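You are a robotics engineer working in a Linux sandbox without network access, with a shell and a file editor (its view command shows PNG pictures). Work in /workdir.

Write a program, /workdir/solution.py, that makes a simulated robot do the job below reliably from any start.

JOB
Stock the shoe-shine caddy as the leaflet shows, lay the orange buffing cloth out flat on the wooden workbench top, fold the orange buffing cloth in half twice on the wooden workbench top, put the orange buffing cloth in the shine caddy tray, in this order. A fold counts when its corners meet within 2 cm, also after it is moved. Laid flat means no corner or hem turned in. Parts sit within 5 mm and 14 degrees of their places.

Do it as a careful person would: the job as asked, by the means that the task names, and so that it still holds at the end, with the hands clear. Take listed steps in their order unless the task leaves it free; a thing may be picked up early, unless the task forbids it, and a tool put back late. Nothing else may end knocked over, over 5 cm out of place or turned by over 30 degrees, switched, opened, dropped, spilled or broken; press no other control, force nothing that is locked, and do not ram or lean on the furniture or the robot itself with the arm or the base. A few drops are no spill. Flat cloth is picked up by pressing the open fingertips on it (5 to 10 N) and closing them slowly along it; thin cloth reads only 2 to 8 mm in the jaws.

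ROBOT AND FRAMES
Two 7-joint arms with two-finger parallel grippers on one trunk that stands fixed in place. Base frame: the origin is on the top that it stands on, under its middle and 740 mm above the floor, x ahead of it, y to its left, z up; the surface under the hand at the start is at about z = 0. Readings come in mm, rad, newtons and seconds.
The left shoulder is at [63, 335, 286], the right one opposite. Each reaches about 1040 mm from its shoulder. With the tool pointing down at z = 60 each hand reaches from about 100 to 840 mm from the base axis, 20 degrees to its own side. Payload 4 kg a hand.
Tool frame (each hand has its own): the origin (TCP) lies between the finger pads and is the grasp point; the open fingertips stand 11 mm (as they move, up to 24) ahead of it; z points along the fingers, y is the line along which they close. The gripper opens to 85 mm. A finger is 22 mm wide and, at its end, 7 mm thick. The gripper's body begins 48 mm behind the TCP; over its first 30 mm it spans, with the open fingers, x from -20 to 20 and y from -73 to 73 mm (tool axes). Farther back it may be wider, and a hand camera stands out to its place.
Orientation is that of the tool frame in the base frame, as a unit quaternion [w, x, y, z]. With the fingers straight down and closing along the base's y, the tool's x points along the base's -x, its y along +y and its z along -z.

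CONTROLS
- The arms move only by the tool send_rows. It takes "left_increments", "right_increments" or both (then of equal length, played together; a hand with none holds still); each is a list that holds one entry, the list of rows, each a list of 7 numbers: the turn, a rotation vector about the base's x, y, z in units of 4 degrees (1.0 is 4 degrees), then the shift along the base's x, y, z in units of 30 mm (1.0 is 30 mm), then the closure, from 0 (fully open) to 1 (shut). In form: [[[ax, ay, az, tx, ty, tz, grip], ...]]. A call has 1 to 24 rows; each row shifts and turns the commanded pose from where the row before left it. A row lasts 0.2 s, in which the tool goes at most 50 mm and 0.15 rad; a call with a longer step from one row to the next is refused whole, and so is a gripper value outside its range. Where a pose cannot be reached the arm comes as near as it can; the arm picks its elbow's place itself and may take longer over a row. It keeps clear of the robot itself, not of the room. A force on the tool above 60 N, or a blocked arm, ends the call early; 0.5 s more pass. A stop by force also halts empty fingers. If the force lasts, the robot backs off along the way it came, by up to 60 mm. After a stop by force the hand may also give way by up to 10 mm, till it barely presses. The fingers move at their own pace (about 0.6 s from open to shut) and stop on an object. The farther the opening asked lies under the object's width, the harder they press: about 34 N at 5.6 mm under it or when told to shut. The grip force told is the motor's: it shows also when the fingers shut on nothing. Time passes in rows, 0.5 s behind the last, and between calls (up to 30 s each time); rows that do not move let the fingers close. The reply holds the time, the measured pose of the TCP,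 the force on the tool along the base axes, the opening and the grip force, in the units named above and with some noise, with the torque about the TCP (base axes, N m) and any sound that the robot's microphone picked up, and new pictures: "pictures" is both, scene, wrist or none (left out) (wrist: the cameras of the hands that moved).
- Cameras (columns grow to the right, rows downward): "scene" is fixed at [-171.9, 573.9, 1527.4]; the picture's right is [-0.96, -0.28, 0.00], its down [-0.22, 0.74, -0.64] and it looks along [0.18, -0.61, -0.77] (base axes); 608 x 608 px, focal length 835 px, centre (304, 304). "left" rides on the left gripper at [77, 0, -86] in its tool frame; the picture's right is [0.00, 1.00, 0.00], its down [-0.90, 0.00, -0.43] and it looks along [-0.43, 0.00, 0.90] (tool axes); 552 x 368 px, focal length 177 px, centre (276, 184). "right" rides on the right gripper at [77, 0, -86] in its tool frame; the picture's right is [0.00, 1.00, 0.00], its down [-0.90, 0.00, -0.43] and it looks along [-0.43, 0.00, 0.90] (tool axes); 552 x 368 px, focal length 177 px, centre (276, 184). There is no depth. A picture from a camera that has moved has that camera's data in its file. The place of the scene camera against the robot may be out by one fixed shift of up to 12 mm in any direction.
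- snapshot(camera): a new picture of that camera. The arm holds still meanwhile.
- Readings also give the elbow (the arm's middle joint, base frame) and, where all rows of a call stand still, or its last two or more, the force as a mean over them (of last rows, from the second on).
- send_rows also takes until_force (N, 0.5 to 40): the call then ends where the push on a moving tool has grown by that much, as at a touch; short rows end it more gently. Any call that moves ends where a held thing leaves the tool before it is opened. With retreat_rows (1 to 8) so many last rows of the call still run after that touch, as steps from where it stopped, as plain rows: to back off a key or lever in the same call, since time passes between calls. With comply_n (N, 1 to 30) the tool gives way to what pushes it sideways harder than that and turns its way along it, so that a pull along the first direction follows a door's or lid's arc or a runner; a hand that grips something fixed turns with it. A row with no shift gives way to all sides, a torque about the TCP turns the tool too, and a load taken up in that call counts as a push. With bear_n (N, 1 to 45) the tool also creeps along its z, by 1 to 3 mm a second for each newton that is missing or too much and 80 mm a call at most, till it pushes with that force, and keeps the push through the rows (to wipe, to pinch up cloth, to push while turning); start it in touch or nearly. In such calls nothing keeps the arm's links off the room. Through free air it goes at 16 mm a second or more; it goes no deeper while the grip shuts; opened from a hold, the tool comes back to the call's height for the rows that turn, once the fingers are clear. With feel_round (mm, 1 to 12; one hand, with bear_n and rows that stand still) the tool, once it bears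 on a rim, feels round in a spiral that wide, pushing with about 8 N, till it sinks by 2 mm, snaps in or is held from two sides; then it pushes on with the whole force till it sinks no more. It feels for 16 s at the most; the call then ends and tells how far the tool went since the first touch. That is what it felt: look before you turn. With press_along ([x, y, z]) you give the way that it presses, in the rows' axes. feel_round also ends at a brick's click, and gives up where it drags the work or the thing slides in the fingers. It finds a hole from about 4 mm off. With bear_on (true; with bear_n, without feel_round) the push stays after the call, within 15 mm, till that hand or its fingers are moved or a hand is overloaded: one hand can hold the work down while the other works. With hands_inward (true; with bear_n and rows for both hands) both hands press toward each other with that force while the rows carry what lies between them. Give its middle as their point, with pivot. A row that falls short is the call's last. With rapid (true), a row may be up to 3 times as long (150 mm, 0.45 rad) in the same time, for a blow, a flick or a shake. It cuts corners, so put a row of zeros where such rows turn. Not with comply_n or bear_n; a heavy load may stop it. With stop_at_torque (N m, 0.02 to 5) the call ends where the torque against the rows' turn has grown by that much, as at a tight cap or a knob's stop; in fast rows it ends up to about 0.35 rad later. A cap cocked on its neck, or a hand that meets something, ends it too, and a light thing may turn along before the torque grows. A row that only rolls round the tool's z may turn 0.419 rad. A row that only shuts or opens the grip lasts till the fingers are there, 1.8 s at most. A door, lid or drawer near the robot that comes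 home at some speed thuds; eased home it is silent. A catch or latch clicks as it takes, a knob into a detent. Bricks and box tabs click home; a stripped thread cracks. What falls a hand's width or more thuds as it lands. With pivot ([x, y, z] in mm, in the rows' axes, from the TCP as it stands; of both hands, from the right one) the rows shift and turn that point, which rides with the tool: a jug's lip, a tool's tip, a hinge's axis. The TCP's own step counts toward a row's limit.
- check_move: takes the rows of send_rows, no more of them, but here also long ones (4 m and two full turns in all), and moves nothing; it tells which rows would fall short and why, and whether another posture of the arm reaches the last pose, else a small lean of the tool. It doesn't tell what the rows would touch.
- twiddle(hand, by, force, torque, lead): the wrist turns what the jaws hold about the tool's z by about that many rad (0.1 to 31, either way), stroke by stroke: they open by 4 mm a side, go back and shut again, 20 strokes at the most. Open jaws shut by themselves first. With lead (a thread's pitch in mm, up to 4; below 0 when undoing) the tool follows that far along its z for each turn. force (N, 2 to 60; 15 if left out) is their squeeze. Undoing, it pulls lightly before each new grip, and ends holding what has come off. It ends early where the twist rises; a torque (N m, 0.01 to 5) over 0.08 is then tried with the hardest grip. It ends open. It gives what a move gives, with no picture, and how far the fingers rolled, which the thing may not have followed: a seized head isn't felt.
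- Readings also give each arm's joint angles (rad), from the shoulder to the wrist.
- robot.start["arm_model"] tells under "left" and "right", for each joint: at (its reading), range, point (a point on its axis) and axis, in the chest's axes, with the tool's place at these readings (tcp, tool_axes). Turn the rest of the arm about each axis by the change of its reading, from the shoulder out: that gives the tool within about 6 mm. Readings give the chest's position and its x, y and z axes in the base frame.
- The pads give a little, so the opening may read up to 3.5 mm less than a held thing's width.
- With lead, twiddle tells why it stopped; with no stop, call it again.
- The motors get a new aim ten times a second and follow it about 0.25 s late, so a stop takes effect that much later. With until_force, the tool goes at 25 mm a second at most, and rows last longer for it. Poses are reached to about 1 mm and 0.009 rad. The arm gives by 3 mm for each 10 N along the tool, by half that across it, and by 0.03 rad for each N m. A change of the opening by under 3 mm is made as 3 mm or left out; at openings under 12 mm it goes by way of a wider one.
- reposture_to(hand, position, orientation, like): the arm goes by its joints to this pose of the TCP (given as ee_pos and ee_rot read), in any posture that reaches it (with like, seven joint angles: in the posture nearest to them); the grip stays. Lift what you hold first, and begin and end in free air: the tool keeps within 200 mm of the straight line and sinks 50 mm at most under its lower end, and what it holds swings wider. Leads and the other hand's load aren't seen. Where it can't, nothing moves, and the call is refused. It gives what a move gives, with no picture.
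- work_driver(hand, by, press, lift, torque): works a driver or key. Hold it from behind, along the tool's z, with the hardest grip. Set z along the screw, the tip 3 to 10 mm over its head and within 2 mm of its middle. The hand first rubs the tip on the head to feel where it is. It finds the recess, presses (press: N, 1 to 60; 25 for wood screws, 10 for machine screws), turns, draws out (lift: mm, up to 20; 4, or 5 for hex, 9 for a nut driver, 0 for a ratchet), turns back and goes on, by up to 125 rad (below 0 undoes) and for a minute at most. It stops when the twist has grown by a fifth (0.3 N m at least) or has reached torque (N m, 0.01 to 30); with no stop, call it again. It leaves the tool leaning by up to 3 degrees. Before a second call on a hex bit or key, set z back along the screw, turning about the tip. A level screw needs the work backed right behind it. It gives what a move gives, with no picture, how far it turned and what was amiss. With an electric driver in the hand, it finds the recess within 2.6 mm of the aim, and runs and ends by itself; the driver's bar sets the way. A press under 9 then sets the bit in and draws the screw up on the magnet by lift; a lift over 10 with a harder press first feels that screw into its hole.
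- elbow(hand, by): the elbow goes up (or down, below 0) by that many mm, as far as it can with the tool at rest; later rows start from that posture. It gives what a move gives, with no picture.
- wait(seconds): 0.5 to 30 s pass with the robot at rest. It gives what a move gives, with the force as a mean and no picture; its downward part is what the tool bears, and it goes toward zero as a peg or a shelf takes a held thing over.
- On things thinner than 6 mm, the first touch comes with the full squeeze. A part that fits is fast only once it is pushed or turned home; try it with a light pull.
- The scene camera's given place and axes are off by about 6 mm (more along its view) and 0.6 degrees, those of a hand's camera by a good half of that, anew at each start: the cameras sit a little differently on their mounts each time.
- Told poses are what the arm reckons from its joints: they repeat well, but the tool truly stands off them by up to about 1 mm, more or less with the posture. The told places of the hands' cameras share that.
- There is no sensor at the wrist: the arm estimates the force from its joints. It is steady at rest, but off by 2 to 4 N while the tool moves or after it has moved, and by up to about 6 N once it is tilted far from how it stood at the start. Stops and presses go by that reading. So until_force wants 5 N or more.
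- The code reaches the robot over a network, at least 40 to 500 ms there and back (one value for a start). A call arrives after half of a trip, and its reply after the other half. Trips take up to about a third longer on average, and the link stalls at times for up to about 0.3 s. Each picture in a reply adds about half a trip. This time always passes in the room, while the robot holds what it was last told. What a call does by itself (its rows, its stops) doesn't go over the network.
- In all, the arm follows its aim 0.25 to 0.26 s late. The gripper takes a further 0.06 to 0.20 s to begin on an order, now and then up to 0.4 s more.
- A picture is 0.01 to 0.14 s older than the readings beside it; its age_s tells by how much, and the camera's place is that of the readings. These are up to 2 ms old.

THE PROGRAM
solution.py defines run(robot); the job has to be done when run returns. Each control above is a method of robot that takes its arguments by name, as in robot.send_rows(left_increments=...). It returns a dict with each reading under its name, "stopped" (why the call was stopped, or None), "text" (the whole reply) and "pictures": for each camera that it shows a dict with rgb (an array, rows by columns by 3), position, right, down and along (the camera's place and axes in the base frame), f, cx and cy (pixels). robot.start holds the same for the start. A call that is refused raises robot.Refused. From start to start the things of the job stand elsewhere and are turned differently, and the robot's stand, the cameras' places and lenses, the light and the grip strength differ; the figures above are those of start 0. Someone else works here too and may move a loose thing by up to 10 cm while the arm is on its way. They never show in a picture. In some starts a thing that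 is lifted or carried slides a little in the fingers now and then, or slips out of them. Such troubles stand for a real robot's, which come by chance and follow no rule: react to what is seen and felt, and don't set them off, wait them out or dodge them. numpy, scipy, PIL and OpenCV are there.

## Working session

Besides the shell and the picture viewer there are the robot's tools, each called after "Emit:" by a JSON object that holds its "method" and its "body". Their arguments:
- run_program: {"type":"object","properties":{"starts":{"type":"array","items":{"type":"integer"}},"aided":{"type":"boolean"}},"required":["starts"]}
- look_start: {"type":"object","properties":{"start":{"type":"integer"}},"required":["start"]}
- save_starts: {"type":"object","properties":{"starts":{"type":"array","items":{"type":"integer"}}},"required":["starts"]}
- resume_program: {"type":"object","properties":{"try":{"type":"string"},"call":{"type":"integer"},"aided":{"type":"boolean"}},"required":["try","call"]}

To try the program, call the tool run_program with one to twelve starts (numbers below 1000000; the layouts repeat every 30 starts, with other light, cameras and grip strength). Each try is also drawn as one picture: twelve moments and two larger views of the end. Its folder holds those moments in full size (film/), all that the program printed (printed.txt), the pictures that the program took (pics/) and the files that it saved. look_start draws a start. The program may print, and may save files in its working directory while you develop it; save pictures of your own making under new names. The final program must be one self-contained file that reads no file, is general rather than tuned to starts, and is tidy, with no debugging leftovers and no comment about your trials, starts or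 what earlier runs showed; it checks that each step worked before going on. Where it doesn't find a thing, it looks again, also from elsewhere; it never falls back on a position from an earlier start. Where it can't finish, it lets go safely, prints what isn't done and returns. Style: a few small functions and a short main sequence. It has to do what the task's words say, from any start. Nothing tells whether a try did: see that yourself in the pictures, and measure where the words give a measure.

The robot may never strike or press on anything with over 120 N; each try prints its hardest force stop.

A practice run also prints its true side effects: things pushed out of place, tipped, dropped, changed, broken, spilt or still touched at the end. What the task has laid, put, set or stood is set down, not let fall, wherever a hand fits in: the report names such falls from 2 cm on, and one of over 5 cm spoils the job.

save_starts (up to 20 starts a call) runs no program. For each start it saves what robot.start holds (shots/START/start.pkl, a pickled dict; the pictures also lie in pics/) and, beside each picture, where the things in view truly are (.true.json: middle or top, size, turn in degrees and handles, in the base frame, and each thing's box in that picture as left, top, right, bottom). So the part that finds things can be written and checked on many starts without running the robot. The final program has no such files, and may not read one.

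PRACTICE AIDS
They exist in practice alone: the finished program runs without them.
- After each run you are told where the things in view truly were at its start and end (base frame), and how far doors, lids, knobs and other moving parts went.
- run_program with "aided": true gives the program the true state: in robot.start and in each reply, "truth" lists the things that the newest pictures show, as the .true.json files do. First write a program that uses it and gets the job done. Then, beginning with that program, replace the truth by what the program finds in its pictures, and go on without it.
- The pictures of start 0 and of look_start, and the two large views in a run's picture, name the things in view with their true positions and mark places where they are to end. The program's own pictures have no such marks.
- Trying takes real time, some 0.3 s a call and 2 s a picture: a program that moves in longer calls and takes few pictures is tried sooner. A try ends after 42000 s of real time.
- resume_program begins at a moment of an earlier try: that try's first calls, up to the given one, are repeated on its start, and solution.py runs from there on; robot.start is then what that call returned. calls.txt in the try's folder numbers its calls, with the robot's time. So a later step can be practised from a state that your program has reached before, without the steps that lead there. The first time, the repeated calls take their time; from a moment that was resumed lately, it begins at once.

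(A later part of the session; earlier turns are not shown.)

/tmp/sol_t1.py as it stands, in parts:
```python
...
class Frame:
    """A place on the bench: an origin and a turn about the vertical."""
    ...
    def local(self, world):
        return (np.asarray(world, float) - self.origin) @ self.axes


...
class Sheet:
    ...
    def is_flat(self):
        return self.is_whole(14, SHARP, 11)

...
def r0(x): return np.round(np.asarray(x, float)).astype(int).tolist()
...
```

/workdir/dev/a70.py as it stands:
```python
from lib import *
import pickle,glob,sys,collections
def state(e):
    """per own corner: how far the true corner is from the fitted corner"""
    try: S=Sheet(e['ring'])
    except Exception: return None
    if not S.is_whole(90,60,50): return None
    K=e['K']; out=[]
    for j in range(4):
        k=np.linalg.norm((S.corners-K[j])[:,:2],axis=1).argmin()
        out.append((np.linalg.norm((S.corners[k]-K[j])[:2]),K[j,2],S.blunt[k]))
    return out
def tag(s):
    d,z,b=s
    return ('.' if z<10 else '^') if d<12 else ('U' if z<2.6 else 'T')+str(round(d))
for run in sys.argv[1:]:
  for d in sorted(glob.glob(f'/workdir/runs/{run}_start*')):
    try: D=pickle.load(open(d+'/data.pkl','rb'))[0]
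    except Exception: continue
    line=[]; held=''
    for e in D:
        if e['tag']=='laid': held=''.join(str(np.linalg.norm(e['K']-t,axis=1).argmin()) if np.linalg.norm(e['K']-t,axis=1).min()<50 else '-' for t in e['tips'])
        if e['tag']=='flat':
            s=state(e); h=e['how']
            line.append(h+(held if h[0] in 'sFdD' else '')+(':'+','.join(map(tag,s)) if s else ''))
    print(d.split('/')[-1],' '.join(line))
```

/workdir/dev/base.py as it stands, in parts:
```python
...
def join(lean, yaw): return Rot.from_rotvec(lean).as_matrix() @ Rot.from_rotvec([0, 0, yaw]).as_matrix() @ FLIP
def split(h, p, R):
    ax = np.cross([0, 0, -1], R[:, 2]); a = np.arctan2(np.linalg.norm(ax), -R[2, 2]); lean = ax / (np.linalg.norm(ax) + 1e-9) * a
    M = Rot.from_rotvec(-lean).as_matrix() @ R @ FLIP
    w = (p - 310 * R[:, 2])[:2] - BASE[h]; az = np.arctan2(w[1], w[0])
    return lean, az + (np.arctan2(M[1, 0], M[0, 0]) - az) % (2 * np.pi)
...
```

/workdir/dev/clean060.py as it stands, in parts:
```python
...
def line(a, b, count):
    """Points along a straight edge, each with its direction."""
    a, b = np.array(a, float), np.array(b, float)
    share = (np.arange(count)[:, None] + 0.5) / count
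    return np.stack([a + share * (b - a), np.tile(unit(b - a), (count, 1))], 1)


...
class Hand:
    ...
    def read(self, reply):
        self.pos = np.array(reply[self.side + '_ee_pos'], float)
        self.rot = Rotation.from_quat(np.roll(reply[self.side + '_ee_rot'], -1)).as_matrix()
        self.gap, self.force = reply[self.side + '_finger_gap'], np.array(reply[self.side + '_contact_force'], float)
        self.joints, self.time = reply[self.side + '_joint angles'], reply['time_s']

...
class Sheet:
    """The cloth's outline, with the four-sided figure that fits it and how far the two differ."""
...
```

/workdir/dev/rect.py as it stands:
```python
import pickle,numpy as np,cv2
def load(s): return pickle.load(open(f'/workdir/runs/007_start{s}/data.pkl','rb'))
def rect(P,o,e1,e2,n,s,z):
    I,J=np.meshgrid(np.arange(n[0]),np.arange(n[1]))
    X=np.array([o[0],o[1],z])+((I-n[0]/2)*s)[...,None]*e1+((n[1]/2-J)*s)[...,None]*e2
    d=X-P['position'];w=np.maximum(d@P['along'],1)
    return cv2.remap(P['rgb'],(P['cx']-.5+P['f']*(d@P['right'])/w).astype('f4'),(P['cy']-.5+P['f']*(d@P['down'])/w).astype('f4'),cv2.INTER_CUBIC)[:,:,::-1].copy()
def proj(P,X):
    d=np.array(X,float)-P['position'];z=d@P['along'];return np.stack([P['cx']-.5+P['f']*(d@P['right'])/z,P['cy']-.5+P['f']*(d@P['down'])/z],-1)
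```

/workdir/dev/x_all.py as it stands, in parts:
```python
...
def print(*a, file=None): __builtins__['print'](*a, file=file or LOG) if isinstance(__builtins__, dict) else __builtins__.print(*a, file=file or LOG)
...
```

Emit:
{"method": "run_program", "body": {"starts": [1,2,3,4,5,6,8,9,11,13,14,15], "aided": true}}

```text
start 1: the program ran to its end; ended at 1201 s after 463 calls; force stops 0; side effects: buffing cloth is still touched; picture: runs/068_start1/film.png
truly, at the start (base frame, mm): black polish tin middle [8.0, -728.0, 24.0], turned -45.0 degrees; tan polish tin middle [93.0, -728.0, 24.0], turned 13.0 degrees; leather cream bottle middle [110.0, -807.0, 36.0], turned 30.0 degrees; polish dauber middle [343.0, -722.0, 13.0], turned 95.0 degrees; orange buffing cloth middle [244.0, -180.0, 19.0], its own corners [[196.0, -141.0, 1.0], [143.0, -215.0, 11.0], [290.0, -169.0, 1.0], [268.0, -67.0, 2.0]], 23% lying open; wooden workbench top top [340.0, -340.0, 0.0], turned -90.0 degrees; shine caddy tray top [181.0, -535.0, 18.0], turned -90.0 degrees; caddy leaflet middle [500.0, -375.0, 133.0], turned -94.0 degrees; blue work t-shirt middle [482.0, 143.0, 44.0], its own corners (two of the hem, then the upper outer ends) [[388.0, 135.0, 4.0], [492.0, 162.0, 2.0], [401.0, 14.0, 12.0], [413.0, 202.0, 1.0]], the middle of its top edge [592.0, 111.0, 4.0], 12% lying open; wooden shine caddy middle [145.0, -535.0, 28.0], turned -90.0 degrees; shining board middle [145.0, -590.0, 6.0], turned -90.0 degrees
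truly, at the end (base frame, mm): black polish tin middle [8.0, -728.0, 24.0], turned -45.0 degrees; tan polish tin middle [93.0, -728.0, 24.0], turned 13.0 degrees; leather cream bottle middle [110.0, -807.0, 36.0], turned 30.0 degrees; polish dauber middle [338.0, -751.0, 13.0], turned -132.0 degrees; orange buffing cloth middle [671.0, -209.0, 274.0], its own corners [[637.0, -356.0, 279.0], [683.0, -295.0, 210.0], [648.0, -74.0, 201.0], [668.0, -105.0, 232.0]], 19% lying open; wooden workbench top top [340.0, -340.0, 0.0], turned -90.0 degrees; shine caddy tray top [181.0, -535.0, 18.0], turned -90.0 degrees; blue work t-shirt middle [482.0, 142.0, 44.0], its own corners (two of the hem, then the upper outer ends) [[388.0, 135.0, 4.0], [492.0, 162.0, 2.0], [410.0, 1.0, 7.0], [413.0, 202.0, 1.0]], the middle of its top edge [592.0, 111.0, 4.0], 12% lying open

start 2: the program ran to its end; ended at 1204 s after 414 calls; force stops 0; side effects: none; picture: runs/068_start2/film.png
truly, at the start (base frame, mm): black polish tin middle [435.0, -764.0, 24.0], turned -63.0 degrees; tan polish tin middle [516.0, -690.0, 24.0], turned -40.0 degrees; leather cream bottle middle [631.0, -751.0, 18.0], turned -137.0 degrees; polish dauber middle [668.0, -535.0, 13.0], turned -27.0 degrees; orange buffing cloth middle [213.0, -203.0, 18.0], its own corners [[165.0, -217.0, 1.0], [173.0, -308.0, 13.0], [218.0, -155.0, 10.0], [153.0, -101.0, 1.0]], 25% lying open; wooden workbench top top [410.0, -283.0, 0.0], turned -45.0 degrees; shine caddy tray top [436.0, -533.0, 18.0], turned -45.0 degrees; caddy leaflet middle [514.0, -210.0, 133.0], turned -30.0 degrees; wooden shine caddy middle [410.0, -558.0, 28.0], turned -45.0 degrees; shining board middle [449.0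, -597.0, 6.0], turned -45.0 degrees
truly, at the end (base frame, mm): black polish tin middle [435.0, -764.0, 24.0], turned -63.0 degrees; tan polish tin middle [516.0, -690.0, 24.0], turned -40.0 degrees; leather cream bottle middle [631.0, -751.0, 18.0], turned -137.0 degrees; polish dauber middle [668.0, -535.0, 13.0], turned -27.0 degrees; orange buffing cloth middle [375.0, -148.0, 4.0], its own corners [[164.0, -150.0, 8.0], [356.0, 54.0, 1.0], [552.0, -171.0, 12.0], [390.0, -323.0, 1.0]], 85% lying open; wooden workbench top top [410.0, -283.0, 0.0], turned -45.0 degrees; shine caddy tray top [436.0, -533.0, 18.0], turned -45.0 degrees; blue work t-shirt middle [169.0, 159.0, 44.0], its own corners (two of the hem, then the upper outer ends) [[108.0, 87.0, 4.0], [163.0, 180.0, 2.0], [203.0, 11.0, 12.0], [78.0, 152.0, 1.0]], the middle of its top edge [270.0, 214.0, 4.0], 12% lying open; wooden shine caddy middle [410.0, -558.0, 28.0], turned -45.0 degrees; shining board middle [449.0, -597.0, 6.0], turned -45.0 degrees

start 3: the program ran to its end; ended at 1201 s after 461 calls; force stops 0; side effects: buffing cloth is still touched; picture: runs/068_start3/film.png
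truly, at the start (base frame, mm): black polish tin middle [13.0, -775.0, 21.0], turned -149.0 degrees; tan polish tin middle [138.0, -784.0, 19.0], turned -27.0 degrees; leather cream bottle middle [117.0, -712.0, 48.0], turned -90.0 degrees; polish dauber middle [232.0, -752.0, 55.0], turned 76.0 degrees; orange buffing cloth middle [254.0, -198.0, 18.0], its own corners [[209.0, -168.0, 1.0], [153.0, -216.0, 11.0], [315.0, -170.0, 1.0], [297.0, -103.0, 2.0]], 22% lying open; wooden workbench top top [340.0, -340.0, 0.0], turned -90.0 degrees; shine caddy tray top [181.0, -535.0, 18.0], turned -90.0 degrees; caddy leaflet middle [442.0, -398.0, 133.0], turned -90.0 degrees; blue work t-shirt middle [482.0, 143.0, 44.0], its own corners (two of the hem, then the upper outer ends) [[388.0, 135.0, 4.0], [492.0, 161.0, 2.0], [401.0, 14.0, 12.0], [413.0, 202.0, 1.0]], the middle of its top edge [592.0, 111.0, 4.0], 12% lying open; wooden shine caddy middle [145.0, -535.0, 28.0], turned -90.0 degrees; shining board middle [145.0, -590.0, 6.0], turned -90.0 degrees
truly, at the end (base frame, mm): black polish tin middle [13.0, -775.0, 21.0], turned -149.0 degrees; tan polish tin middle [138.0, -784.0, 19.0], turned -27.0 degrees; leather cream bottle middle [117.0, -712.0, 48.0], turned -90.0 degrees; polish dauber middle [232.0, -752.0, 55.0], turned 76.0 degrees; orange buffing cloth middle [421.0, -210.0, 6.0], its own corners [[302.0, -67.0, 3.0], [555.0, -54.0, 7.0], [543.0, -362.0, 1.0], [298.0, -343.0, 21.0]], 75% lying open; wooden workbench top top [340.0, -340.0, 0.0], turned -90.0 degrees; shine caddy tray top [181.0, -535.0, 18.0], turned -90.0 degrees; wooden shine caddy middle [145.0, -535.0, 28.0], turned -90.0 degrees; blue work t-shirt middle [482.0, 142.0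, 44.0], its own corners (two of the hem, then the upper outer ends) [[388.0, 135.0, 4.0], [492.0, 161.0, 2.0], [402.0, 10.0, 11.0], [413.0, 202.0, 1.0]], the middle of its top edge [592.0, 111.0, 4.0], 12% lying open; shining board middle [145.0, -590.0, 6.0], turned -90.0 degrees; caddy leaflet middle [483.0, -702.0, 133.0], turned -91.0 degrees

start 4: the program ran to its end; ended at 1200 s after 440 calls; force stops 0; side effects: none; picture: runs/068_start4/film.png
truly, at the start (base frame, mm): black polish tin middle [-7.0, -734.0, 24.0], turned -136.0 degrees; tan polish tin middle [171.0, -735.0, 24.0], turned 16.0 degrees; leather cream bottle middle [101.0, -732.0, 48.0], turned 78.0 degrees; polish dauber middle [260.0, -726.0, 55.0], turned -9.0 degrees; orange buffing cloth middle [218.0, -194.0, 19.0], its own corners [[175.0, -154.0, 1.0], [120.0, -196.0, 22.0], [293.0, -180.0, 3.0], [304.0, -129.0, 11.0]], 25% lying open; wooden workbench top top [340.0, -340.0, 0.0], turned -90.0 degrees; shine caddy tray top [181.0, -535.0, 18.0], turned -90.0 degrees; shining board middle [145.0, -590.0, 6.0], turned -90.0 degrees; wooden shine caddy middle [145.0, -535.0, 28.0], turned -90.0 degrees; blue work t-shirt middle [482.0, 143.0, 44.0], its own corners (two of the hem, then the upper outer ends) [[388.0, 135.0, 4.0], [492.0, 162.0, 2.0], [401.0, 14.0, 12.0], [413.0, 202.0, 1.0]], the middle of its top edge [592.0, 111.0, 4.0], 12% lying open; caddy leaflet middle [487.0, -371.0, 133.0], turned -102.0 degrees
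truly, at the end (base frame, mm): black polish tin middle [-7.0, -734.0, 24.0], turned -136.0 degrees; tan polish tin middle [171.0, -735.0, 24.0], turned 16.0 degrees; leather cream bottle middle [101.0, -732.0, 48.0], turned 78.0 degrees; polish dauber middle [260.0, -726.0, 55.0], turned -9.0 degrees; orange buffing cloth middle [508.0, -220.0, 4.0], its own corners [[395.0, -384.0, 3.0], [642.0, -368.0, 3.0], [640.0, -61.0, 7.0], [355.0, -80.0, 1.0]], 88% lying open; wooden workbench top top [340.0, -340.0, 0.0], turned -90.0 degrees; shine caddy tray top [181.0, -535.0, 18.0], turned -90.0 degrees; blue work t-shirt middle [482.0, 143.0, 44.0], its own corners (two of the hem, then the upper outer ends) [[388.0, 135.0, 4.0], [492.0, 162.0, 2.0], [401.0, 14.0, 12.0], [413.0, 202.0, 1.0]], the middle of its top edge [592.0, 111.0, 4.0], 12% lying open; caddy leaflet middle [463.0, -691.0, 133.0], turned -97.0 degrees

start 5: the program ran to its end; ended at 1207 s after 401 calls; force stops 0; side effects: buffing cloth is still touched; picture: runs/068_start5/film.png
truly, at the start (base frame, mm): black polish tin middle [-2.0, -763.0, 24.0], turned -179.0 degrees; tan polish tin middle [172.0, -764.0, 24.0], turned -26.0 degrees; leather cream bottle middle [78.0, -786.0, 36.0], turned -23.0 degrees; polish dauber middle [293.0, -745.0, 55.0], turned -73.0 degrees; orange buffing cloth middle [203.0, -126.0, 20.0], its own corners [[145.0, -83.0, 1.0], [104.0, -150.0, 32.0], [241.0, -98.0, 15.0], [267.0, -46.0, 9.0]], 22% lying open; wooden workbench top top [340.0, -340.0, 0.0], turned -90.0 degrees; shine caddy tray top [181.0, -535.0, 18.0], turned -90.0 degrees; caddy leaflet middle [492.0, -365.0, 133.0], turned -79.0 degrees; blue work t-shirt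 middle [482.0, 143.0, 44.0], its own corners (two of the hem, then the upper outer ends) [[388.0, 135.0, 4.0], [492.0, 161.0, 2.0], [401.0, 14.0, 12.0], [413.0, 202.0, 1.0]], the middle of its top edge [592.0, 111.0, 4.0], 12% lying open; wooden shine caddy middle [145.0, -535.0, 28.0], turned -90.0 degrees; shining board middle [145.0, -590.0, 6.0], turned -90.0 degrees
truly, at the end (base frame, mm): black polish tin middle [-2.0, -763.0, 24.0], turned -179.0 degrees; tan polish tin middle [172.0, -764.0, 24.0], turned -26.0 degrees; leather cream bottle middle [78.0, -786.0, 36.0], turned -23.0 degrees; polish dauber middle [293.0, -745.0, 55.0], turned -73.0 degrees; orange buffing cloth middle [416.0, -181.0, 6.0], its own corners [[535.0, -17.0, 4.0], [280.0, -73.0, 18.0], [279.0, -328.0, 2.0], [549.0, -304.0, 1.0]], 74% lying open; wooden workbench top top [340.0, -340.0, 0.0], turned -90.0 degrees; shine caddy tray top [181.0, -535.0, 18.0], turned -90.0 degrees; blue work t-shirt middle [482.0, 142.0, 44.0], its own corners (two of the hem, then the upper outer ends) [[388.0, 135.0, 4.0], [492.0, 161.0, 2.0], [403.0, 11.0, 10.0], [413.0, 202.0, 1.0]], the middle of its top edge [592.0, 111.0, 4.0], 12% lying open

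start 6: the program ran to its end; ended at 1202 s after 433 calls; force stops 0; side effects: none; picture: runs/068_start6/film.png
truly, at the start (base frame, mm): black polish tin middle [494.0, -815.0, 21.0], turned 24.0 degrees; tan polish tin middle [602.0, -718.0, 19.0], turned -134.0 degrees; leather cream bottle middle [545.0, -688.0, 48.0], turned -138.0 degrees; polish dauber middle [649.0, -617.0, 55.0], turned 86.0 degrees; orange buffing cloth middle [173.0, -191.0, 18.0], its own corners [[116.0, -192.0, 1.0], [118.0, -275.0, 15.0], [204.0, -126.0, 1.0], [125.0, -85.0, 2.0]], 22% lying open; wooden workbench top top [410.0, -283.0, 0.0], turned -45.0 degrees; shine caddy tray top [436.0, -533.0, 18.0], turned -45.0 degrees; wooden shine caddy middle [410.0, -559.0, 28.0], turned -45.0 degrees; shining board middle [449.0, -598.0, 6.0], turned -45.0 degrees; caddy leaflet middle [523.0, -228.0, 133.0], turned -41.0 degrees; blue work t-shirt middle [169.0, 159.0, 44.0], its own corners (two of the hem, then the upper outer ends) [[108.0, 87.0, 4.0], [163.0, 180.0, 2.0], [203.0, 11.0, 12.0], [78.0, 152.0, 1.0]], the middle of its top edge [270.0, 214.0, 4.0], 12% lying open
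truly, at the end (base frame, mm): black polish tin middle [494.0, -815.0, 21.0], turned 24.0 degrees; tan polish tin middle [602.0, -718.0, 19.0], turned -134.0 degrees; leather cream bottle middle [545.0, -688.0, 48.0], turned -138.0 degrees; polish dauber middle [649.0, -617.0, 55.0], turned 86.0 degrees; orange buffing cloth middle [435.0, -75.0, 10.0], its own corners [[430.0, 88.0, 5.0], [273.0, -108.0, 1.0], [537.0, -231.0, 2.0], [549.0, -133.0, 1.0]], 60% lying open; wooden workbench top top [410.0, -283.0, 0.0], turned -45.0 degrees; shine caddy tray top [436.0, -533.0, 18.0], turned -45.0 degrees; blue work t-shirt middle [169.0, 159.0, 44.0], its own corners (two of the hem, then the upper outer ends) [[108.0, 87.0, 4.0], [163.0, 180.0, 2.0], [203.0, 11.0, 12.0], [78.0, 152.0, 1.0]], the middle of its top edge [270.0, 214.0, 4.0], 12% lying open; caddy leaflet middle [757.0, -440.0, 133.0], turned -49.0 degrees

start 8: the program ran to its end; ended at 1201 s after 398 calls; force stops 0; side effects: buffing cloth is still touched; picture: runs/068_start8/film.png
truly, at the start (base frame, mm): black polish tin middle [5.0, -698.0, 24.0], turned 142.0 degrees; tan polish tin middle [98.0, -798.0, 12.0], turned 63.0 degrees; leather cream bottle middle [93.0, -717.0, 48.0], turned 1.0 degrees; polish dauber middle [231.0, -811.0, 13.0], turned -1.0 degrees; orange buffing cloth middle [208.0, -179.0, 20.0], its own corners [[169.0, -154.0, 1.0], [117.0, -224.0, 10.0], [251.0, -134.0, 19.0], [269.0, -74.0, 10.0]], 20% lying open; wooden workbench top top [340.0, -340.0, 0.0], turned -90.0 degrees; shine caddy tray top [181.0, -535.0, 18.0], turned -90.0 degrees; caddy leaflet middle [429.0, -290.0, 133.0], turned -90.0 degrees; blue work t-shirt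 middle [482.0, 143.0, 44.0], its own corners (two of the hem, then the upper outer ends) [[388.0, 135.0, 4.0], [492.0, 161.0, 2.0], [401.0, 14.0, 12.0], [413.0, 202.0, 1.0]], the middle of its top edge [592.0, 111.0, 4.0], 12% lying open; wooden shine caddy middle [145.0, -535.0, 28.0], turned -90.0 degrees; shining board middle [145.0, -590.0, 6.0], turned -90.0 degrees
truly, at the end (base frame, mm): black polish tin middle [5.0, -698.0, 24.0], turned 142.0 degrees; tan polish tin middle [98.0, -798.0, 12.0], turned 63.0 degrees; leather cream bottle middle [93.0, -717.0, 48.0], turned 1.0 degrees; polish dauber middle [231.0, -811.0, 13.0], turned -1.0 degrees; orange buffing cloth middle [439.0, -212.0, 4.0], its own corners [[305.0, -76.0, 1.0], [314.0, -326.0, 25.0], [591.0, -351.0, 7.0], [577.0, -62.0, 1.0]], 84% lying open; wooden workbench top top [340.0, -340.0, 0.0], turned -90.0 degrees; shine caddy tray top [181.0, -535.0, 18.0], turned -90.0 degrees; wooden shine caddy middle [145.0, -535.0, 28.0], turned -90.0 degrees; blue work t-shirt middle [482.0, 143.0, 44.0], its own corners (two of the hem, then the upper outer ends) [[388.0, 135.0, 4.0], [492.0, 161.0, 2.0], [401.0, 14.0, 12.0], [413.0, 202.0, 1.0]], the middle of its top edge [592.0, 111.0, 4.0], 12% lying open; shining board middle [145.0, -590.0, 6.0], turned -90.0 degrees; caddy leaflet middle [492.0, -696.0, 133.0], turned -91.0 degrees

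start 9: the program ran to its end; ended at 1201 s after 433 calls; force stops 0; side effects: buffing cloth is still touched; picture: runs/068_start9/film.png
truly, at the start (base frame, mm): black polish tin middle [36.0, -776.0, 21.0], turned 72.0 degrees; tan polish tin middle [112.0, -725.0, 24.0], turned 175.0 degrees; leather cream bottle middle [215.0, -791.0, 36.0], turned -152.0 degrees; polish dauber middle [221.0, -690.0, 55.0], turned -12.0 degrees; orange buffing cloth middle [212.0, -175.0, 21.0], its own corners [[167.0, -143.0, 1.0], [114.0, -197.0, 26.0], [273.0, -159.0, 8.0], [276.0, -106.0, 2.0]], 23% lying open; wooden workbench top top [340.0, -340.0, 0.0], turned -90.0 degrees; shine caddy tray top [181.0, -535.0, 18.0], turned -90.0 degrees; blue work t-shirt middle [482.0, 143.0, 44.0], its own corners (two of the hem, then the upper outer ends) [[388.0, 135.0, 4.0], [492.0, 161.0, 2.0], [401.0, 14.0, 12.0], [413.0, 202.0, 1.0]], the middle of its top edge [592.0, 111.0, 4.0], 12% lying open; shining board middle [145.0, -590.0, 6.0], turned -90.0 degrees; wooden shine caddy middle [145.0, -535.0, 28.0], turned -90.0 degrees; caddy leaflet middle [494.0, -399.0, 133.0], turned -85.0 degrees
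truly, at the end (base frame, mm): black polish tin middle [36.0, -776.0, 21.0], turned 72.0 degrees; tan polish tin middle [112.0, -725.0, 24.0], turned 175.0 degrees; leather cream bottle middle [215.0, -791.0, 36.0], turned -152.0 degrees; polish dauber middle [221.0, -690.0, 55.0], turned -12.0 degrees; orange buffing cloth middle [427.0, -310.0, 9.0], its own corners [[464.0, -357.0, 8.0], [568.0, -307.0, 1.0], [508.0, -306.0, 6.0], [276.0, -359.0, 3.0]], 43% lying open; wooden workbench top top [340.0, -340.0, 0.0], turned -90.0 degrees; shine caddy tray top [181.0, -535.0, 18.0], turned -90.0 degrees; wooden shine caddy middle [145.0, -535.0, 28.0], turned -90.0 degrees; shining board middle [145.0, -590.0, 6.0], turned -90.0 degrees; blue work t-shirt middle [482.0, 143.0, 44.0], its own corners (two of the hem, then the upper outer ends) [[388.0, 135.0, 4.0], [492.0, 161.0, 2.0], [401.0, 14.0, 12.0], [413.0, 202.0, 1.0]], the middle of its top edge [592.0, 111.0, 4.0], 12% lying open; caddy leaflet middle [491.0, -701.0, 133.0], turned -90.0 degrees

start 11: the program ran to its end; ended at 1201 s after 465 calls; force stops 0; side effects: buffing cloth is still touched; picture: runs/068_start11/film.png
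truly, at the start (base frame, mm): black polish tin middle [46.0, -776.0, 21.0], turned -132.0 degrees; tan polish tin middle [220.0, -779.0, 20.0], turned 137.0 degrees; leather cream bottle middle [117.0, -712.0, 48.0], turned -90.0 degrees; polish dauber middle [209.0, -682.0, 55.0], turned -142.0 degrees; orange buffing cloth middle [231.0, -113.0, 19.0], its own corners [[185.0, -88.0, 1.0], [132.0, -158.0, 12.0], [264.0, -84.0, 14.0], [299.0, -24.0, 7.0]], 22% lying open; wooden workbench top top [340.0, -340.0, 0.0], turned -90.0 degrees; shine caddy tray top [181.0, -535.0, 18.0], turned -90.0 degrees; caddy leaflet middle [441.0, -433.0, 133.0], turned -89.0 degrees; blue work t-shirt middle [482.0, 143.0, 44.0], its own corners (two of the hem, then the upper outer ends) [[388.0, 135.0, 4.0], [492.0, 162.0, 2.0], [401.0, 14.0, 12.0], [413.0, 202.0, 1.0]], the middle of its top edge [592.0, 111.0, 4.0], 12% lying open; wooden shine caddy middle [145.0, -535.0, 28.0], turned -90.0 degrees; shining board middle [145.0, -590.0, 6.0], turned -90.0 degrees
truly, at the end (base frame, mm): black polish tin middle [46.0, -776.0, 21.0], turned -132.0 degrees; tan polish tin middle [220.0, -779.0, 20.0], turned 137.0 degrees; leather cream bottle middle [117.0, -712.0, 48.0], turned -90.0 degrees; polish dauber middle [209.0, -682.0, 55.0], turned -142.0 degrees; orange buffing cloth middle [443.0, -213.0, 15.0], its own corners [[640.0, -210.0, 1.0], [440.0, -163.0, 1.0], [255.0, -240.0, 37.0], [414.0, -223.0, 4.0]], 28% lying open; wooden workbench top top [340.0, -340.0, 0.0], turned -90.0 degrees; shine caddy tray top [181.0, -535.0, 18.0], turned -90.0 degrees; wooden shine caddy middle [145.0, -535.0, 28.0], turned -90.0 degrees; shining board middle [145.0,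 -590.0, 6.0], turned -90.0 degrees; blue work t-shirt middle [482.0, 143.0, 44.0], its own corners (two of the hem, then the upper outer ends) [[388.0, 135.0, 4.0], [492.0, 162.0, 2.0], [401.0, 14.0, 12.0], [413.0, 202.0, 1.0]], the middle of its top edge [592.0, 111.0, 4.0], 12% lying open

start 13: the program ran to its end; ended at 1201 s after 407 calls; force stops 0; side effects: none; picture: runs/068_start13/film.png
truly, at the start (base frame, mm): black polish tin middle [-7.0, -694.0, 24.0], turned 161.0 degrees; tan polish tin middle [200.0, -712.0, 24.0], turned -90.0 degrees; leather cream bottle middle [135.0, -785.0, 36.0], turned -176.0 degrees; polish dauber middle [261.0, -750.0, 55.0], turned -116.0 degrees; orange buffing cloth middle [148.0, -151.0, 22.0], its own corners [[98.0, -114.0, 1.0], [46.0, -181.0, 14.0], [187.0, -109.0, 22.0], [185.0, -48.0, 1.0]], 21% lying open; wooden workbench top top [340.0, -340.0, 0.0], turned -90.0 degrees; shine caddy tray top [181.0, -535.0, 18.0], turned -90.0 degrees; blue work t-shirt middle [482.0, 143.0, 44.0], its own corners (two of the hem, then the upper outer ends) [[388.0, 135.0, 4.0], [492.0, 162.0, 2.0], [401.0, 14.0, 12.0], [413.0, 202.0, 1.0]], the middle of its top edge [592.0, 111.0, 4.0], 12% lying open; shining board middle [145.0, -590.0, 6.0], turned -90.0 degrees; wooden shine caddy middle [145.0, -535.0, 28.0], turned -90.0 degrees; caddy leaflet middle [461.0, -346.0, 133.0], turned -93.0 degrees
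truly, at the end (base frame, mm): black polish tin middle [-7.0, -694.0, 24.0], turned 161.0 degrees; tan polish tin middle [200.0, -712.0, 24.0], turned -90.0 degrees; leather cream bottle middle [135.0, -785.0, 36.0], turned -176.0 degrees; polish dauber middle [261.0, -750.0, 55.0], turned -116.0 degrees; orange buffing cloth middle [463.0, -322.0, 15.0], its own corners [[485.0, -412.0, 8.0], [654.0, -350.0, 1.0], [464.0, -316.0, 1.0], [290.0, -345.0, 20.0]], 38% lying open; wooden workbench top top [340.0, -340.0, 0.0], turned -90.0 degrees; shine caddy tray top [181.0, -535.0, 18.0], turned -90.0 degrees; wooden shine caddy middle [145.0, -535.0, 28.0], turned -90.0 degrees; blue work t-shirt middle [482.0, 143.0, 44.0], its own corners (two of the hem, then the upper outer ends) [[388.0, 135.0, 4.0], [492.0, 162.0, 2.0], [401.0, 13.0, 11.0], [413.0, 202.0, 1.0]], the middle of its top edge [592.0, 111.0, 4.0], 12% lying open; shining board middle [145.0, -590.0, 6.0], turned -90.0 degrees; caddy leaflet middle [472.0, -696.0, 133.0], turned -95.0 degrees

start 14: the program ran to its end; ended at 1201 s after 397 calls; force stops 0; side effects: buffing cloth is still touched; picture: runs/068_start14/film.png
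truly, at the start (base frame, mm): black polish tin middle [37.0, -775.0, 21.0], turned 145.0 degrees; tan polish tin middle [148.0, -704.0, 24.0], turned -91.0 degrees; leather cream bottle middle [178.0, -834.0, 18.0], turned -179.0 degrees; polish dauber middle [269.0, -810.0, 13.0], turned 177.0 degrees; orange buffing cloth middle [194.0, -175.0, 22.0], its own corners [[150.0, -146.0, 1.0], [88.0, -205.0, 17.0], [286.0, -167.0, 1.0], [268.0, -118.0, 1.0]], 23% lying open; wooden workbench top top [340.0, -340.0, 0.0], turned -90.0 degrees; blue work t-shirt middle [482.0, 143.0, 44.0], its own corners (two of the hem, then the upper outer ends) [[388.0, 135.0, 4.0], [492.0, 161.0, 2.0], [401.0, 14.0, 12.0], [413.0, 202.0, 1.0]], the middle of its top edge [592.0, 111.0, 4.0], 12% lying open; caddy leaflet middle [494.0, -370.0, 133.0], turned -85.0 degrees; wooden shine caddy middle [145.0, -535.0, 28.0], turned -90.0 degrees; shining board middle [145.0, -590.0, 6.0], turned -90.0 degrees
truly, at the end (base frame, mm): black polish tin middle [37.0, -775.0, 21.0], turned 145.0 degrees; tan polish tin middle [148.0, -704.0, 24.0], turned -91.0 degrees; leather cream bottle middle [178.0, -834.0, 18.0], turned -179.0 degrees; polish dauber middle [269.0, -810.0, 13.0], turned 177.0 degrees; orange buffing cloth middle [390.0, -239.0, 6.0], its own corners [[289.0, -75.0, 11.0], [532.0, -103.0, 13.0], [517.0, -384.0, 1.0], [278.0, -319.0, 9.0]], 73% lying open; wooden workbench top top [340.0, -340.0, 0.0], turned -90.0 degrees; wooden shine caddy middle [145.0, -535.0, 28.0], turned -90.0 degrees; blue work t-shirt middle [482.0, 143.0, 44.0], its own corners (two of the hem, then the upper outer ends) [[388.0, 135.0, 4.0], [492.0, 161.0, 2.0], [401.0, 14.0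, 12.0], [413.0, 202.0, 1.0]], the middle of its top edge [592.0, 111.0, 4.0], 12% lying open; shining board middle [145.0, -590.0, 6.0], turned -90.0 degrees; heeling board middle [470.0, -65.0, -224.0], turned -90.0 degrees; caddy leaflet middle [495.0, -701.0, 133.0], turned -90.0 degrees; black top piece middle [471.0, 205.0, -229.0], turned -90.0 degrees

start 15: the program ran to its end; ended at 1207 s after 399 calls; force stops 0; side effects: buffing cloth is still touched; picture: runs/068_start15/film.png
truly, at the start (base frame, mm): black polish tin middle [68.0, -743.0, 24.0], turned 48.0 degrees; tan polish tin middle [200.0, -712.0, 24.0], turned -90.0 degrees; leather cream bottle middle [169.0, -784.0, 36.0], turned 27.0 degrees; polish dauber middle [270.0, -712.0, 55.0], turned -90.0 degrees; orange buffing cloth middle [143.0, -162.0, 21.0], its own corners [[107.0, -132.0, 1.0], [48.0, -178.0, 21.0], [184.0, -113.0, 8.0], [175.0, -56.0, 1.0]], 19% lying open; wooden workbench top top [340.0, -340.0, 0.0], turned -90.0 degrees; shine caddy tray top [181.0, -535.0, 18.0], turned -90.0 degrees; shining board middle [145.0, -590.0, 6.0], turned -90.0 degrees; blue work t-shirt middle [482.0, 143.0, 44.0], its own corners (two of the hem, then the upper outer ends) [[388.0, 135.0, 4.0], [492.0, 161.0, 2.0], [401.0, 14.0, 12.0], [413.0, 202.0, 1.0]], the middle of its top edge [592.0, 111.0, 4.0], 12% lying open; wooden shine caddy middle [145.0, -535.0, 28.0], turned -90.0 degrees; caddy leaflet middle [444.0, -335.0, 133.0], turned -86.0 degrees
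truly, at the end (base frame, mm): black polish tin middle [68.0, -743.0, 24.0], turned 48.0 degrees; tan polish tin middle [200.0, -712.0, 24.0], turned -90.0 degrees; leather cream bottle middle [169.0, -784.0, 36.0], turned 27.0 degrees; polish dauber middle [270.0, -712.0, 55.0], turned -90.0 degrees; orange buffing cloth middle [490.0, -196.0, 7.0], its own corners [[364.0, -58.0, 22.0], [362.0, -306.0, 22.0], [635.0, -337.0, 2.0], [573.0, -79.0, 4.0]], 71% lying open; wooden workbench top top [340.0, -340.0, 0.0], turned -90.0 degrees; shine caddy tray top [181.0, -535.0, 18.0], turned -90.0 degrees; blue work t-shirt middle [482.0, 143.0, 44.0], its own corners (two of the hem, then the upper outer ends) [[388.0, 135.0, 4.0], [492.0, 161.0, 2.0], [401.0, 14.0, 12.0], [413.0, 202.0, 1.0]], the middle of its top edge [592.0, 111.0, 4.0], 12% lying open
```

```bash
cd /workdir/dev; cp clean060.py ../solution.py; cat > a73.py <<'E'
from lib import *
import collections
exec(open('a70.py').read().split('for run in')[0])
R=[]
for d in sorted(glob.glob(f'/workdir/runs/{sys.argv[1]}_start*')):
    D=pickle.load(open(d+'/data.pkl','rb'))[0]; line=[]; prev=None; po=0
    for e in D:
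        if e['tag']=='hang': H=e
        if e['tag']=='laid': held=''.join(str(np.linalg.norm(e['K']-t,axis=1).argmin()) if np.linalg.norm(e['K']-t,axis=1).min()<55 else '-' for t in e['tips'])
        if e['tag']=='flat':
            s=state(e); h=e['how']; v=e['V']
            line.append(h+held+(f"({v['path'][0]}{v['rel']}{v['pin']//17}{'LMH'[int(v['slant']*2)]})" if h[0]=='s' else ' ')+f"{100*e['open']:.0f}"+(':'+','.join(map(tag,s)) if s else ''))
            if h[0]=='s': R.append(dict(v,how=h,held=held,s=s,prev=prev,open=e['open'],po=po,H=H,S=Sheet(e['ring'])))
            prev=s; po=e['open']
    print(d.split('start')[-1],' '.join(line))
adj=lambda h:len(h)==2 and '-' not in h and (int(h[0])+int(h[1]))%2
for f in ('path','rel','pin','slant'):
    for lv in sorted({r[f] for r in R}):
        A=[r for r in R if r[f]==lv and r['po']>.7]; G=[r for r in A if r['how']=='s' and adj(r['held'])]; c=collections.Counter()
        for r in G:
            for j in range(4):
                if r['s']: c[str(j) in r['held'],tag(r['s'][j])[0]]+=1
        print(f,lv,len(A),'x',sum(r['how']=='sx' for r in A),'n',len(G),'open',np.median([r['open'] for r in G]).round(2),'spread',sum(bool(r['s']) for r in G),'held',[c[True,k] for k in '.^TU'],'trail',[c[False,k] for k in '.^TU'])
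E
python3 a73.py 068
```

```text
1 d1 25 d0 31 D2 25 D0 30 d2 31 d0 35 s32(nd1M)79:T51,U25,^,T74 s2-(fn1H)38 d0 33 d2 42 s0-(nn0H)49 s02(fb1M)35 s03(nb1M)51 s--(nb1M)39 D1 34 s-1(fn1M)36 s-1(fd0H)40 sx0-(nd1M)47
11 d1 23 d0 37 s03(fb1L)59 sx30(fn1H)61 s03(fn1L)62 s21(nn1L)72 s10(fb0H)74:T14,U20,T43,U14 s21(fb1H)59 s03(nb0M)75:T48,U14,^,T23 s03(fd0H)75 s03(nb1H)74:U34,U51,U38,. D2 34 s12(fb0H)35 sx32(nn0H)36 s12(nb1H)34 D0 35 s02(fd0L)27 d0 29
13 d- 34 s3-(nn0H)61 s03(fn0M)70 s32(fd0M)71 s10(fn1M)80:.,.,T45,^ s03(fd0H)93:.,.,.,. s21(fb0H)94:.,U23,.,. s03(fd1H)94:.,.,.,. s21(nn1M)92:.,.,.,. s03(fb0H)93:.,.,.,U19 s21(nb0M)97:^,.,.,. s03(fb1H)85:.,T13,T29,U13 s10(nn1L)79:T23,U28,U48,. s32(nn1H)84:.,.,U31,. sx10(fd0H)83:T20,.,U20,.
14 d3 32 s13(nb1L)41 s30(nd0L)56 s30(fn0L)62 s30(nn1M)71 s30(nn0M)73:.,T14,T51,T54 s01(fb1M)92:.,.,.,T13 s12(fn1H)84:.,T42,.,T31 s30(nn0L)82:T35,^,.,U24 s12(fd1H)87:.,^,.,U28 s30(nd1M)86:.,T23,U24,U29 s12(fn1M)83:.,^,T18,U26 s30(nn1L)80:T21,T13,U12,U38 s12(fn1M)83:^,^,T25,U28
15 d3 51 s12(nb0H)81:U84,U15,U19,. sx-3(fd0M)32 s03(nn1H)49 s21(nb1H)78:.,U15,T55,U12 s1-(fd1M)46 s1-(nb0L)64 D2 48 s02(fd1L)46 s21(nn1H)84:T77,T33,.,U38 s03(nb0H)84:T59,T31,.,. sx21(fn0L)80:U47,T19,T19,. s03(fd1M)76 s2-(nn1H)62:U63,T72,.,. s32(fn1H)76:.,T30,U16,U31
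2 d3 52 s30(nn0M)79 s12(fn0M)95:.,.,^,. s30(nd0M)97:.,.,^,. s23(nb1M)98:.,.,^,. s23(nn0H)88:.,.,^,U29 s01(fn0H)94:^,.,^,. s23(nd1L)95:.,.,^,. s01(nb0L)92:T15,U22,^,. sx23(nd0H)91:.,U12,^,. s01(fd0H)98:.,U16,^,. s23(fd1M)99:^,U13,^,. s01(nb0M)79:^,.,T22,U28 s30(nb1H)81:.,.,U63,U31
3 d2 40 s-3(fd0L)40 sx-0(nb0H)32 s31(fd0L)29 D- 31 s3-(nb0M)72:^,^,T139,U86 s10(nn1M)88:.,^,.,U16 s21(fd1H)88:.,T27,.,U24 s03(nb0M)92:.,^,.,T16 s21(fb0L)82:.,T26,U18,T12 s03(nd1H)92:.,T14,.,U16 s3-(fd0M)39 s13(nn1H)50 s30(fb0H)75:.,.,T76,T41 s01(nb1H)88:U16,U18,.,^ s23(fn0M)87:.,.,.,T17 s12(fb0H)92:.,T15,.,^
4 d1 33 s03(fb1M)67 s32(nb1H)90:.,T12,U21,U18 s10(fb1L)92:T18,U27,.,. s32(nb1H)91:.,.,U36,. s10(nd1L)83:T25,T17,.,U53 s21(nb0H)68:T21,U13,U18,. s03(nn1L)75 s21(nn0M)87:.,T16,U36,U14 s03(fb1H)79:U35,.,.,U12 s21(nd1H)89:U17,U26,U17,. s03(nd1M)96:.,.,.,. s21(fn0H)91:.,U19,.,. s03(fn1L)89:^,.,.,U40 s21(fd1H)92:U21,U16,.,. s03(fd1H)85:.,U58,.,U26
5 d- 39 s1-(fn1M)34 s21(nn0H)83:.,T41,U18,U20 s03(fb1L)96:.,U13,.,U16 s21(nb0M)86:.,.,T17,. s10(nd0H)94:.,.,.,. s32(fn0H)93:.,.,.,U16 sx10(fb0H)92:T20,.,.,U14 s21(fd1H)84:U21,U19,.,T41 s03(fd1H)83:.,.,U40,U23 s10(nb1M)91:.,.,.,U20 s32(nb1M)94:.,.,.,U17 s21(nd0L)87:U38,U31,.,U21 s21(fb1M)85:.,U14,T26,T36 s21(nn0L)82:.,T19,U30,U23
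6 d0 31 d3 50 s13(fd1L)65 s03(fb0M)68 s21(nn0L)78:T73,T33,.,. s32(nd1H)86:U69,.,.,T14 s21(nb0H)89:^,U14,.,. s10(nd1L)95:.,.,.,U12 s21(fn0H)91:.,.,T14,. s03(fd1L)79:T13,U35,.,^ s21(fb0H)81:U77,U18,.,. s21(fn0L)80:U61,U32,T27,. s32(fd1M)96:.,U32,.,. sx0-(fd0H)33 s03(nn0L)60
8 d2 29 d0 39 s32(fb1H)78:.,U96,T29,. s03(fd1L)96:.,.,.,U14 s21(nb0H)93:.,.,T15,. s03(fn0L)92:.,.,.,T14 s21(fb1L)89:.,T19,T13,. s21(nd0H)84:U38,.,.,. sx32(fb0H)82:U40,.,T18,T12 s21(nb1H)83:U30,T23,T20,. s21(nb1M)89:U48,.,.,. s21(fb0M)96:.,.,.,. s03(fb0H)89:U20,U19,.,U16 s32(fn1H)90:.,.,.,U28
9 d0 30 s10(nd1H)95:.,.,.,. s32(nd1M)99:.,.,.,. s10(fd1M)99:.,.,.,U12 s32(fb0M)92:U30,.,.,. sx2-(fd0M)42 s10(nn0M)35 s2-(fb0L)66 sx01(fd0L)62 s01(fb1H)94:T13,T12,.,. s23(fn1L)93:.,.,T25,^ s01(nb1H)85:T27,U14,.,U20 s2-(fn1L)44 s12(nb1L)90:.,.,T37,U27 s30(nd1L)90:U14,T17,.,U15 s12(nn1L)76:T28,T32,T42,U18
path flat 59 x 7 n 48 open 0.9 spread 45 held [40, 9, 17, 24] trail [57, 6, 9, 18]
path now 46 x 1 n 44 open 0.88 spread 44 held [39, 5, 19, 25] trail [49, 7, 10, 22]
rel b 38 x 2 n 36 open 0.89 spread 35 held [29, 2, 15, 24] trail [42, 6, 9, 13]
rel d 37 x 5 n 30 open 0.91 spread 28 held [34, 4, 5, 13] trail [31, 3, 4, 18]
rel n 30 x 1 n 26 open 0.87 spread 26 held [16, 8, 16, 12] trail [33, 4, 6, 9]
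pin 0 47 x 8 n 38 open 0.9 spread 37 held [34, 4, 16, 20] trail [47, 9, 7, 11]
pin 17 58 x 0 n 54 open 0.88 spread 52 held [45, 10, 20, 29] trail [59, 4, 12, 29]
slant 0.25 23 x 1 n 21 open 0.89 spread 21 held [7, 4, 17, 14] trail [25, 2, 4, 11]
slant 0.785 33 x 2 n 29 open 0.92 spread 28 held [37, 7, 8, 4] trail [31, 6, 7, 12]
slant 1.3 49 x 5 n 42 open 0.88 spread 40 held [35, 3, 11, 31] trail [50, 5, 8, 17]
```

```bash
cd /workdir/dev; cat > a74.py <<'E'
import sys,io,contextlib
sys.argv=['','068']
with contextlib.redirect_stdout(io.StringIO()): exec(open('a73.py').read())
T=[]
for r in R:
    if r['how']=='s' and adj(r['held']) and r['s'] and r['prev']:
        H=r['H']; F=Frame(*H['lane']); K=F.local(H['K']); t=F.local(H['tips']); W=294 if set(r['held']) in ({'0','1'},{'2','3'}) else 315
        hc=all(tag(r['prev'][int(j)])[0] in '.^' for j in r['held'])
        for j in range(4):
            if str(j) in r['held']: continue
            i=np.linalg.norm(K[j]-t,axis=1).argmin(); sg=np.array([1,np.sign(t[i,1]),1])
            T.append(dict(r,j=j%2,W=W,p=tag(r['prev'][j]),a=tag(r['s'][j]),short=round(W-abs(t[0,1]-t[1,1])),rel=r['rel'],q=r0((K[j]-t[i])*sg),hc=hc))
def rate(A): return ' '.join(f"{k}{sum(x['a'][0]==k for x in A)}" for k in '.^TU')
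for p in '.^TU': print('prev',p,rate([x for x in T if x['p'][0]==p]))
C=[x for x in T if x['p'][0] in '.^']
for f in ('path','pin','slant','j','W','hc'):
    print(f,[(lv,rate([x for x in C if x[f]==lv])) for lv in sorted({x[f] for x in C})])
for pin in (0,17): print('short',pin,np.percentile([x['short'] for x in T if x['pin']==pin],[10,50,90]))
for x in C:
    if x['a'][0] in 'UT': print(x['a'],x['path'],x['slant'],x['pin'],x['j'],x['W'],x['short'],x['q'])
print(np.percentile([[x['short']]+x['q'] for x in C if x['a'][0]=='.'],[10,50,90],axis=0).T)
E
python3 a74.py
```

```text
prev . .50 ^2 T3 U11
prev ^ .2 ^4 T3 U2
prev T .20 ^5 T7 U8
prev U .32 ^1 T3 U15
path [('flat', '.27 ^3 T2 U6'), ('now', '.25 ^3 T4 U7')]
pin [(0, '.31 ^5 T1 U5'), (17, '.21 ^1 T5 U8')]
slant [(0.25, '.11 ^1 T2 U4'), (0.785, '.16 ^3 T2 U4'), (1.3, '.25 ^2 T2 U5')]
j [(0, '.29 ^6 T2 U6'), (1, '.23 ^0 T4 U7')]
W [(294, '.18 ^4 T1 U6'), (315, '.34 ^2 T5 U7')]
hc [(False, '.17 ^1 T4 U6'), (True, '.35 ^5 T2 U7')]
short 0 [51. 61. 76.]
short 17 [65. 75. 94.]
T13 flat 1.3 17 1 315 78 [-20, 25, -227]
T29 flat 1.3 17 0 315 78 [35, 23, -215]
T23 now 0.785 17 1 315 102 [18, -1, -213]
U24 now 0.785 17 0 315 102 [24, 1, -243]
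T13 now 0.25 17 1 315 116 [-9, 45, -213]
T22 now 0.785 0 0 294 52 [2, 27, -251]
U28 now 0.785 0 1 294 52 [3, 9, -260]
U53 now 0.25 17 1 294 79 [5, 17, -245]
U21 flat 1.3 17 0 315 78 [31, 34, -222]
U40 flat 1.3 17 0 315 72 [13, 50, -196]
U38 now 0.25 0 0 315 67 [29, 11, -226]
U12 now 0.25 17 1 294 90 [-9, 31, -273]
U35 flat 0.25 17 1 315 80 [-14, 40, -208]
U38 now 1.3 0 0 315 63 [20, 56, -187]
U19 flat 1.3 0 1 315 53 [52, -2, -220]
U12 flat 0.785 17 1 294 69 [35, 16, -246]
U30 flat 0.785 0 0 294 57 [36, 10, -255]
U20 now 1.3 17 1 294 68 [-7, 21, -255]
T17 now 0.25 17 1 315 98 [-5, 18, -204]
[[  52.1   68.5   85.6]
 [ -34.6   -3.    15.8]
 [  -3.9   22.5   44. ]
 [-268.  -240.  -219.4]]
```

```bash
cd /workdir; grep -h "none for" runs/068*/log.txt | sort | uniq -c; grep -h "!" runs/068*/log.txt | sed 's/[0-9.]\+//g' | cut -c1-110 | sort | uniq -c | sort -rn | head -8; grep -h -B3 "V flat" runs/068*/log.txt | grep carry | awk 'length($3)==2{print int($6/12)*12,$7}' | sort | uniq -c | tr '\n' ';'; cd dev; cat > a75.py <<'E'
import sys,io,contextlib
sys.argv=['','068']
with contextlib.redirect_stdout(io.StringIO()): exec(open('a73.py').read())
A=np.array([s for r in R if r['s'] and r['open']>.85 for s in r['s']])
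for lo,hi in ((0,6),(6,9),(9,12),(12,15),(15,19),(19,25),(25,35),(35,60)):
    print(lo,hi,*[(len(B),r0(np.percentile(B[:,2],[10,50,90]))) for u in (0,1) for B in [A[(A[:,0]>=lo)&(A[:,0]<hi)&((A[:,1]<2.6)==u)]] if len(B)])
for r in R:
    if r['rel']=='d' and r['open']>.9 and r['how']=='s': print(r['slant'],r['pin'],r['open'],r0(r['S'].lacking),r0(r['S'].blunt),r0(r['S'].ragged),r['S'].is_flat())
E
python3 a75.py
```

```text
      1 none for {'path': 'flat', 'rel': 'n', 'pin': 17, 'slant': 0.785}
     51   !  left hand short: row 
     50   !  right hand short: row 
     15   !  right hand short: row  (row : joint  at its end ( is at the shoulder); short by  mm and  rad)
      9   !  stopped in row  (left hand): the held thing left the tool; the commanded pose is now the measured one
      6   !  stopped in row  (right hand): the held thing left the tool; the commanded pose is now the measured one
      1   ! refused reposture_to it found no way there; nothing moved
     12 108 -90;     21 132 -90;      1 156 -60;      1 408 60;      2 432 60;     42 456 90;      4 480 90;0 6 (54, [2, 5, 8]) (55, [3, 7, 9])
6 9 (22, [1, 6, 10]) (13, [4, 8, 10])
9 12 (15, [2, 8, 12]) (21, [2, 9, 13])
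12 15 (10, [5, 12, 16]) (10, [6, 12, 15])
15 19 (8, [5, 10, 16]) (15, [3, 8, 16])
19 25 (3, [3, 5, 7]) (11, [5, 8, 14])
25 35 (2, [10, 12, 13]) (10, [3, 8, 16])
35 60 (1, [16, 16, 16]) (5, [4, 5, 11])
1.3 0 0.93 [7, 16, 15, 8] [12, 10, 12, 7] [8, 9, 9, 9] False
1.3 17 0.94 [11, 11, 13, 7] [11, 7, 5, 3] [7, 7, 4, 7] False
0.785 0 0.97 [5, 7, 0, 2] [6, 8, 5, 1] [5, 6, 3, 3] True
0.25 17 0.95 [0, 8, 9, 19] [6, 7, 9, 1] [6, 6, 6, 4] False
1.3 0 0.98 [2, 10, 2, 1] [6, 4, 11, 2] [4, 8, 7, 3] False
0.785 17 0.99 [-2, 1, 9, 6] [8, 4, 11, 2] [5, 7, 7, 5] False
1.3 17 0.92 [14, 1, 27, 14] [8, 17, 5, 10] [13, 11, 6, 8] False
0.785 17 0.96 [1, 7, 9, 8] [10, 2, 4, 6] [6, 2, 3, 7] False
1.3 17 0.92 [21, 6, 32, 11] [10, 8, 8, 1] [7, 14, 9, 10] False
1.3 0 0.94 [26, 10, 8, 6] [2, 9, 7, 3] [6, 5, 5, 4] False
0.25 17 0.95 [18, 9, 4, 13] [8, 8, 7, 16] [9, 5, 12, 11] False
0.785 17 0.96 [2, 13, 9, 2] [5, 10, 5, 19] [7, 7, 13, 14] False
0.25 17 0.96 [8, 8, 1, 16] [14, 5, 8, 6] [9, 5, 4, 9] False
1.3 17 0.95 [6, -3, 8, 32] [2, 7, 5, 7] [7, 4, 5, 4] False
0.785 17 0.99 [3, -4, 9, 14] [1, 8, 4, 3] [5, 4, 3, 2] False
0.785 17 0.99 [0, 6, 10, 3] [7, 5, 6, 9] [4, 4, 8, 11] False
```

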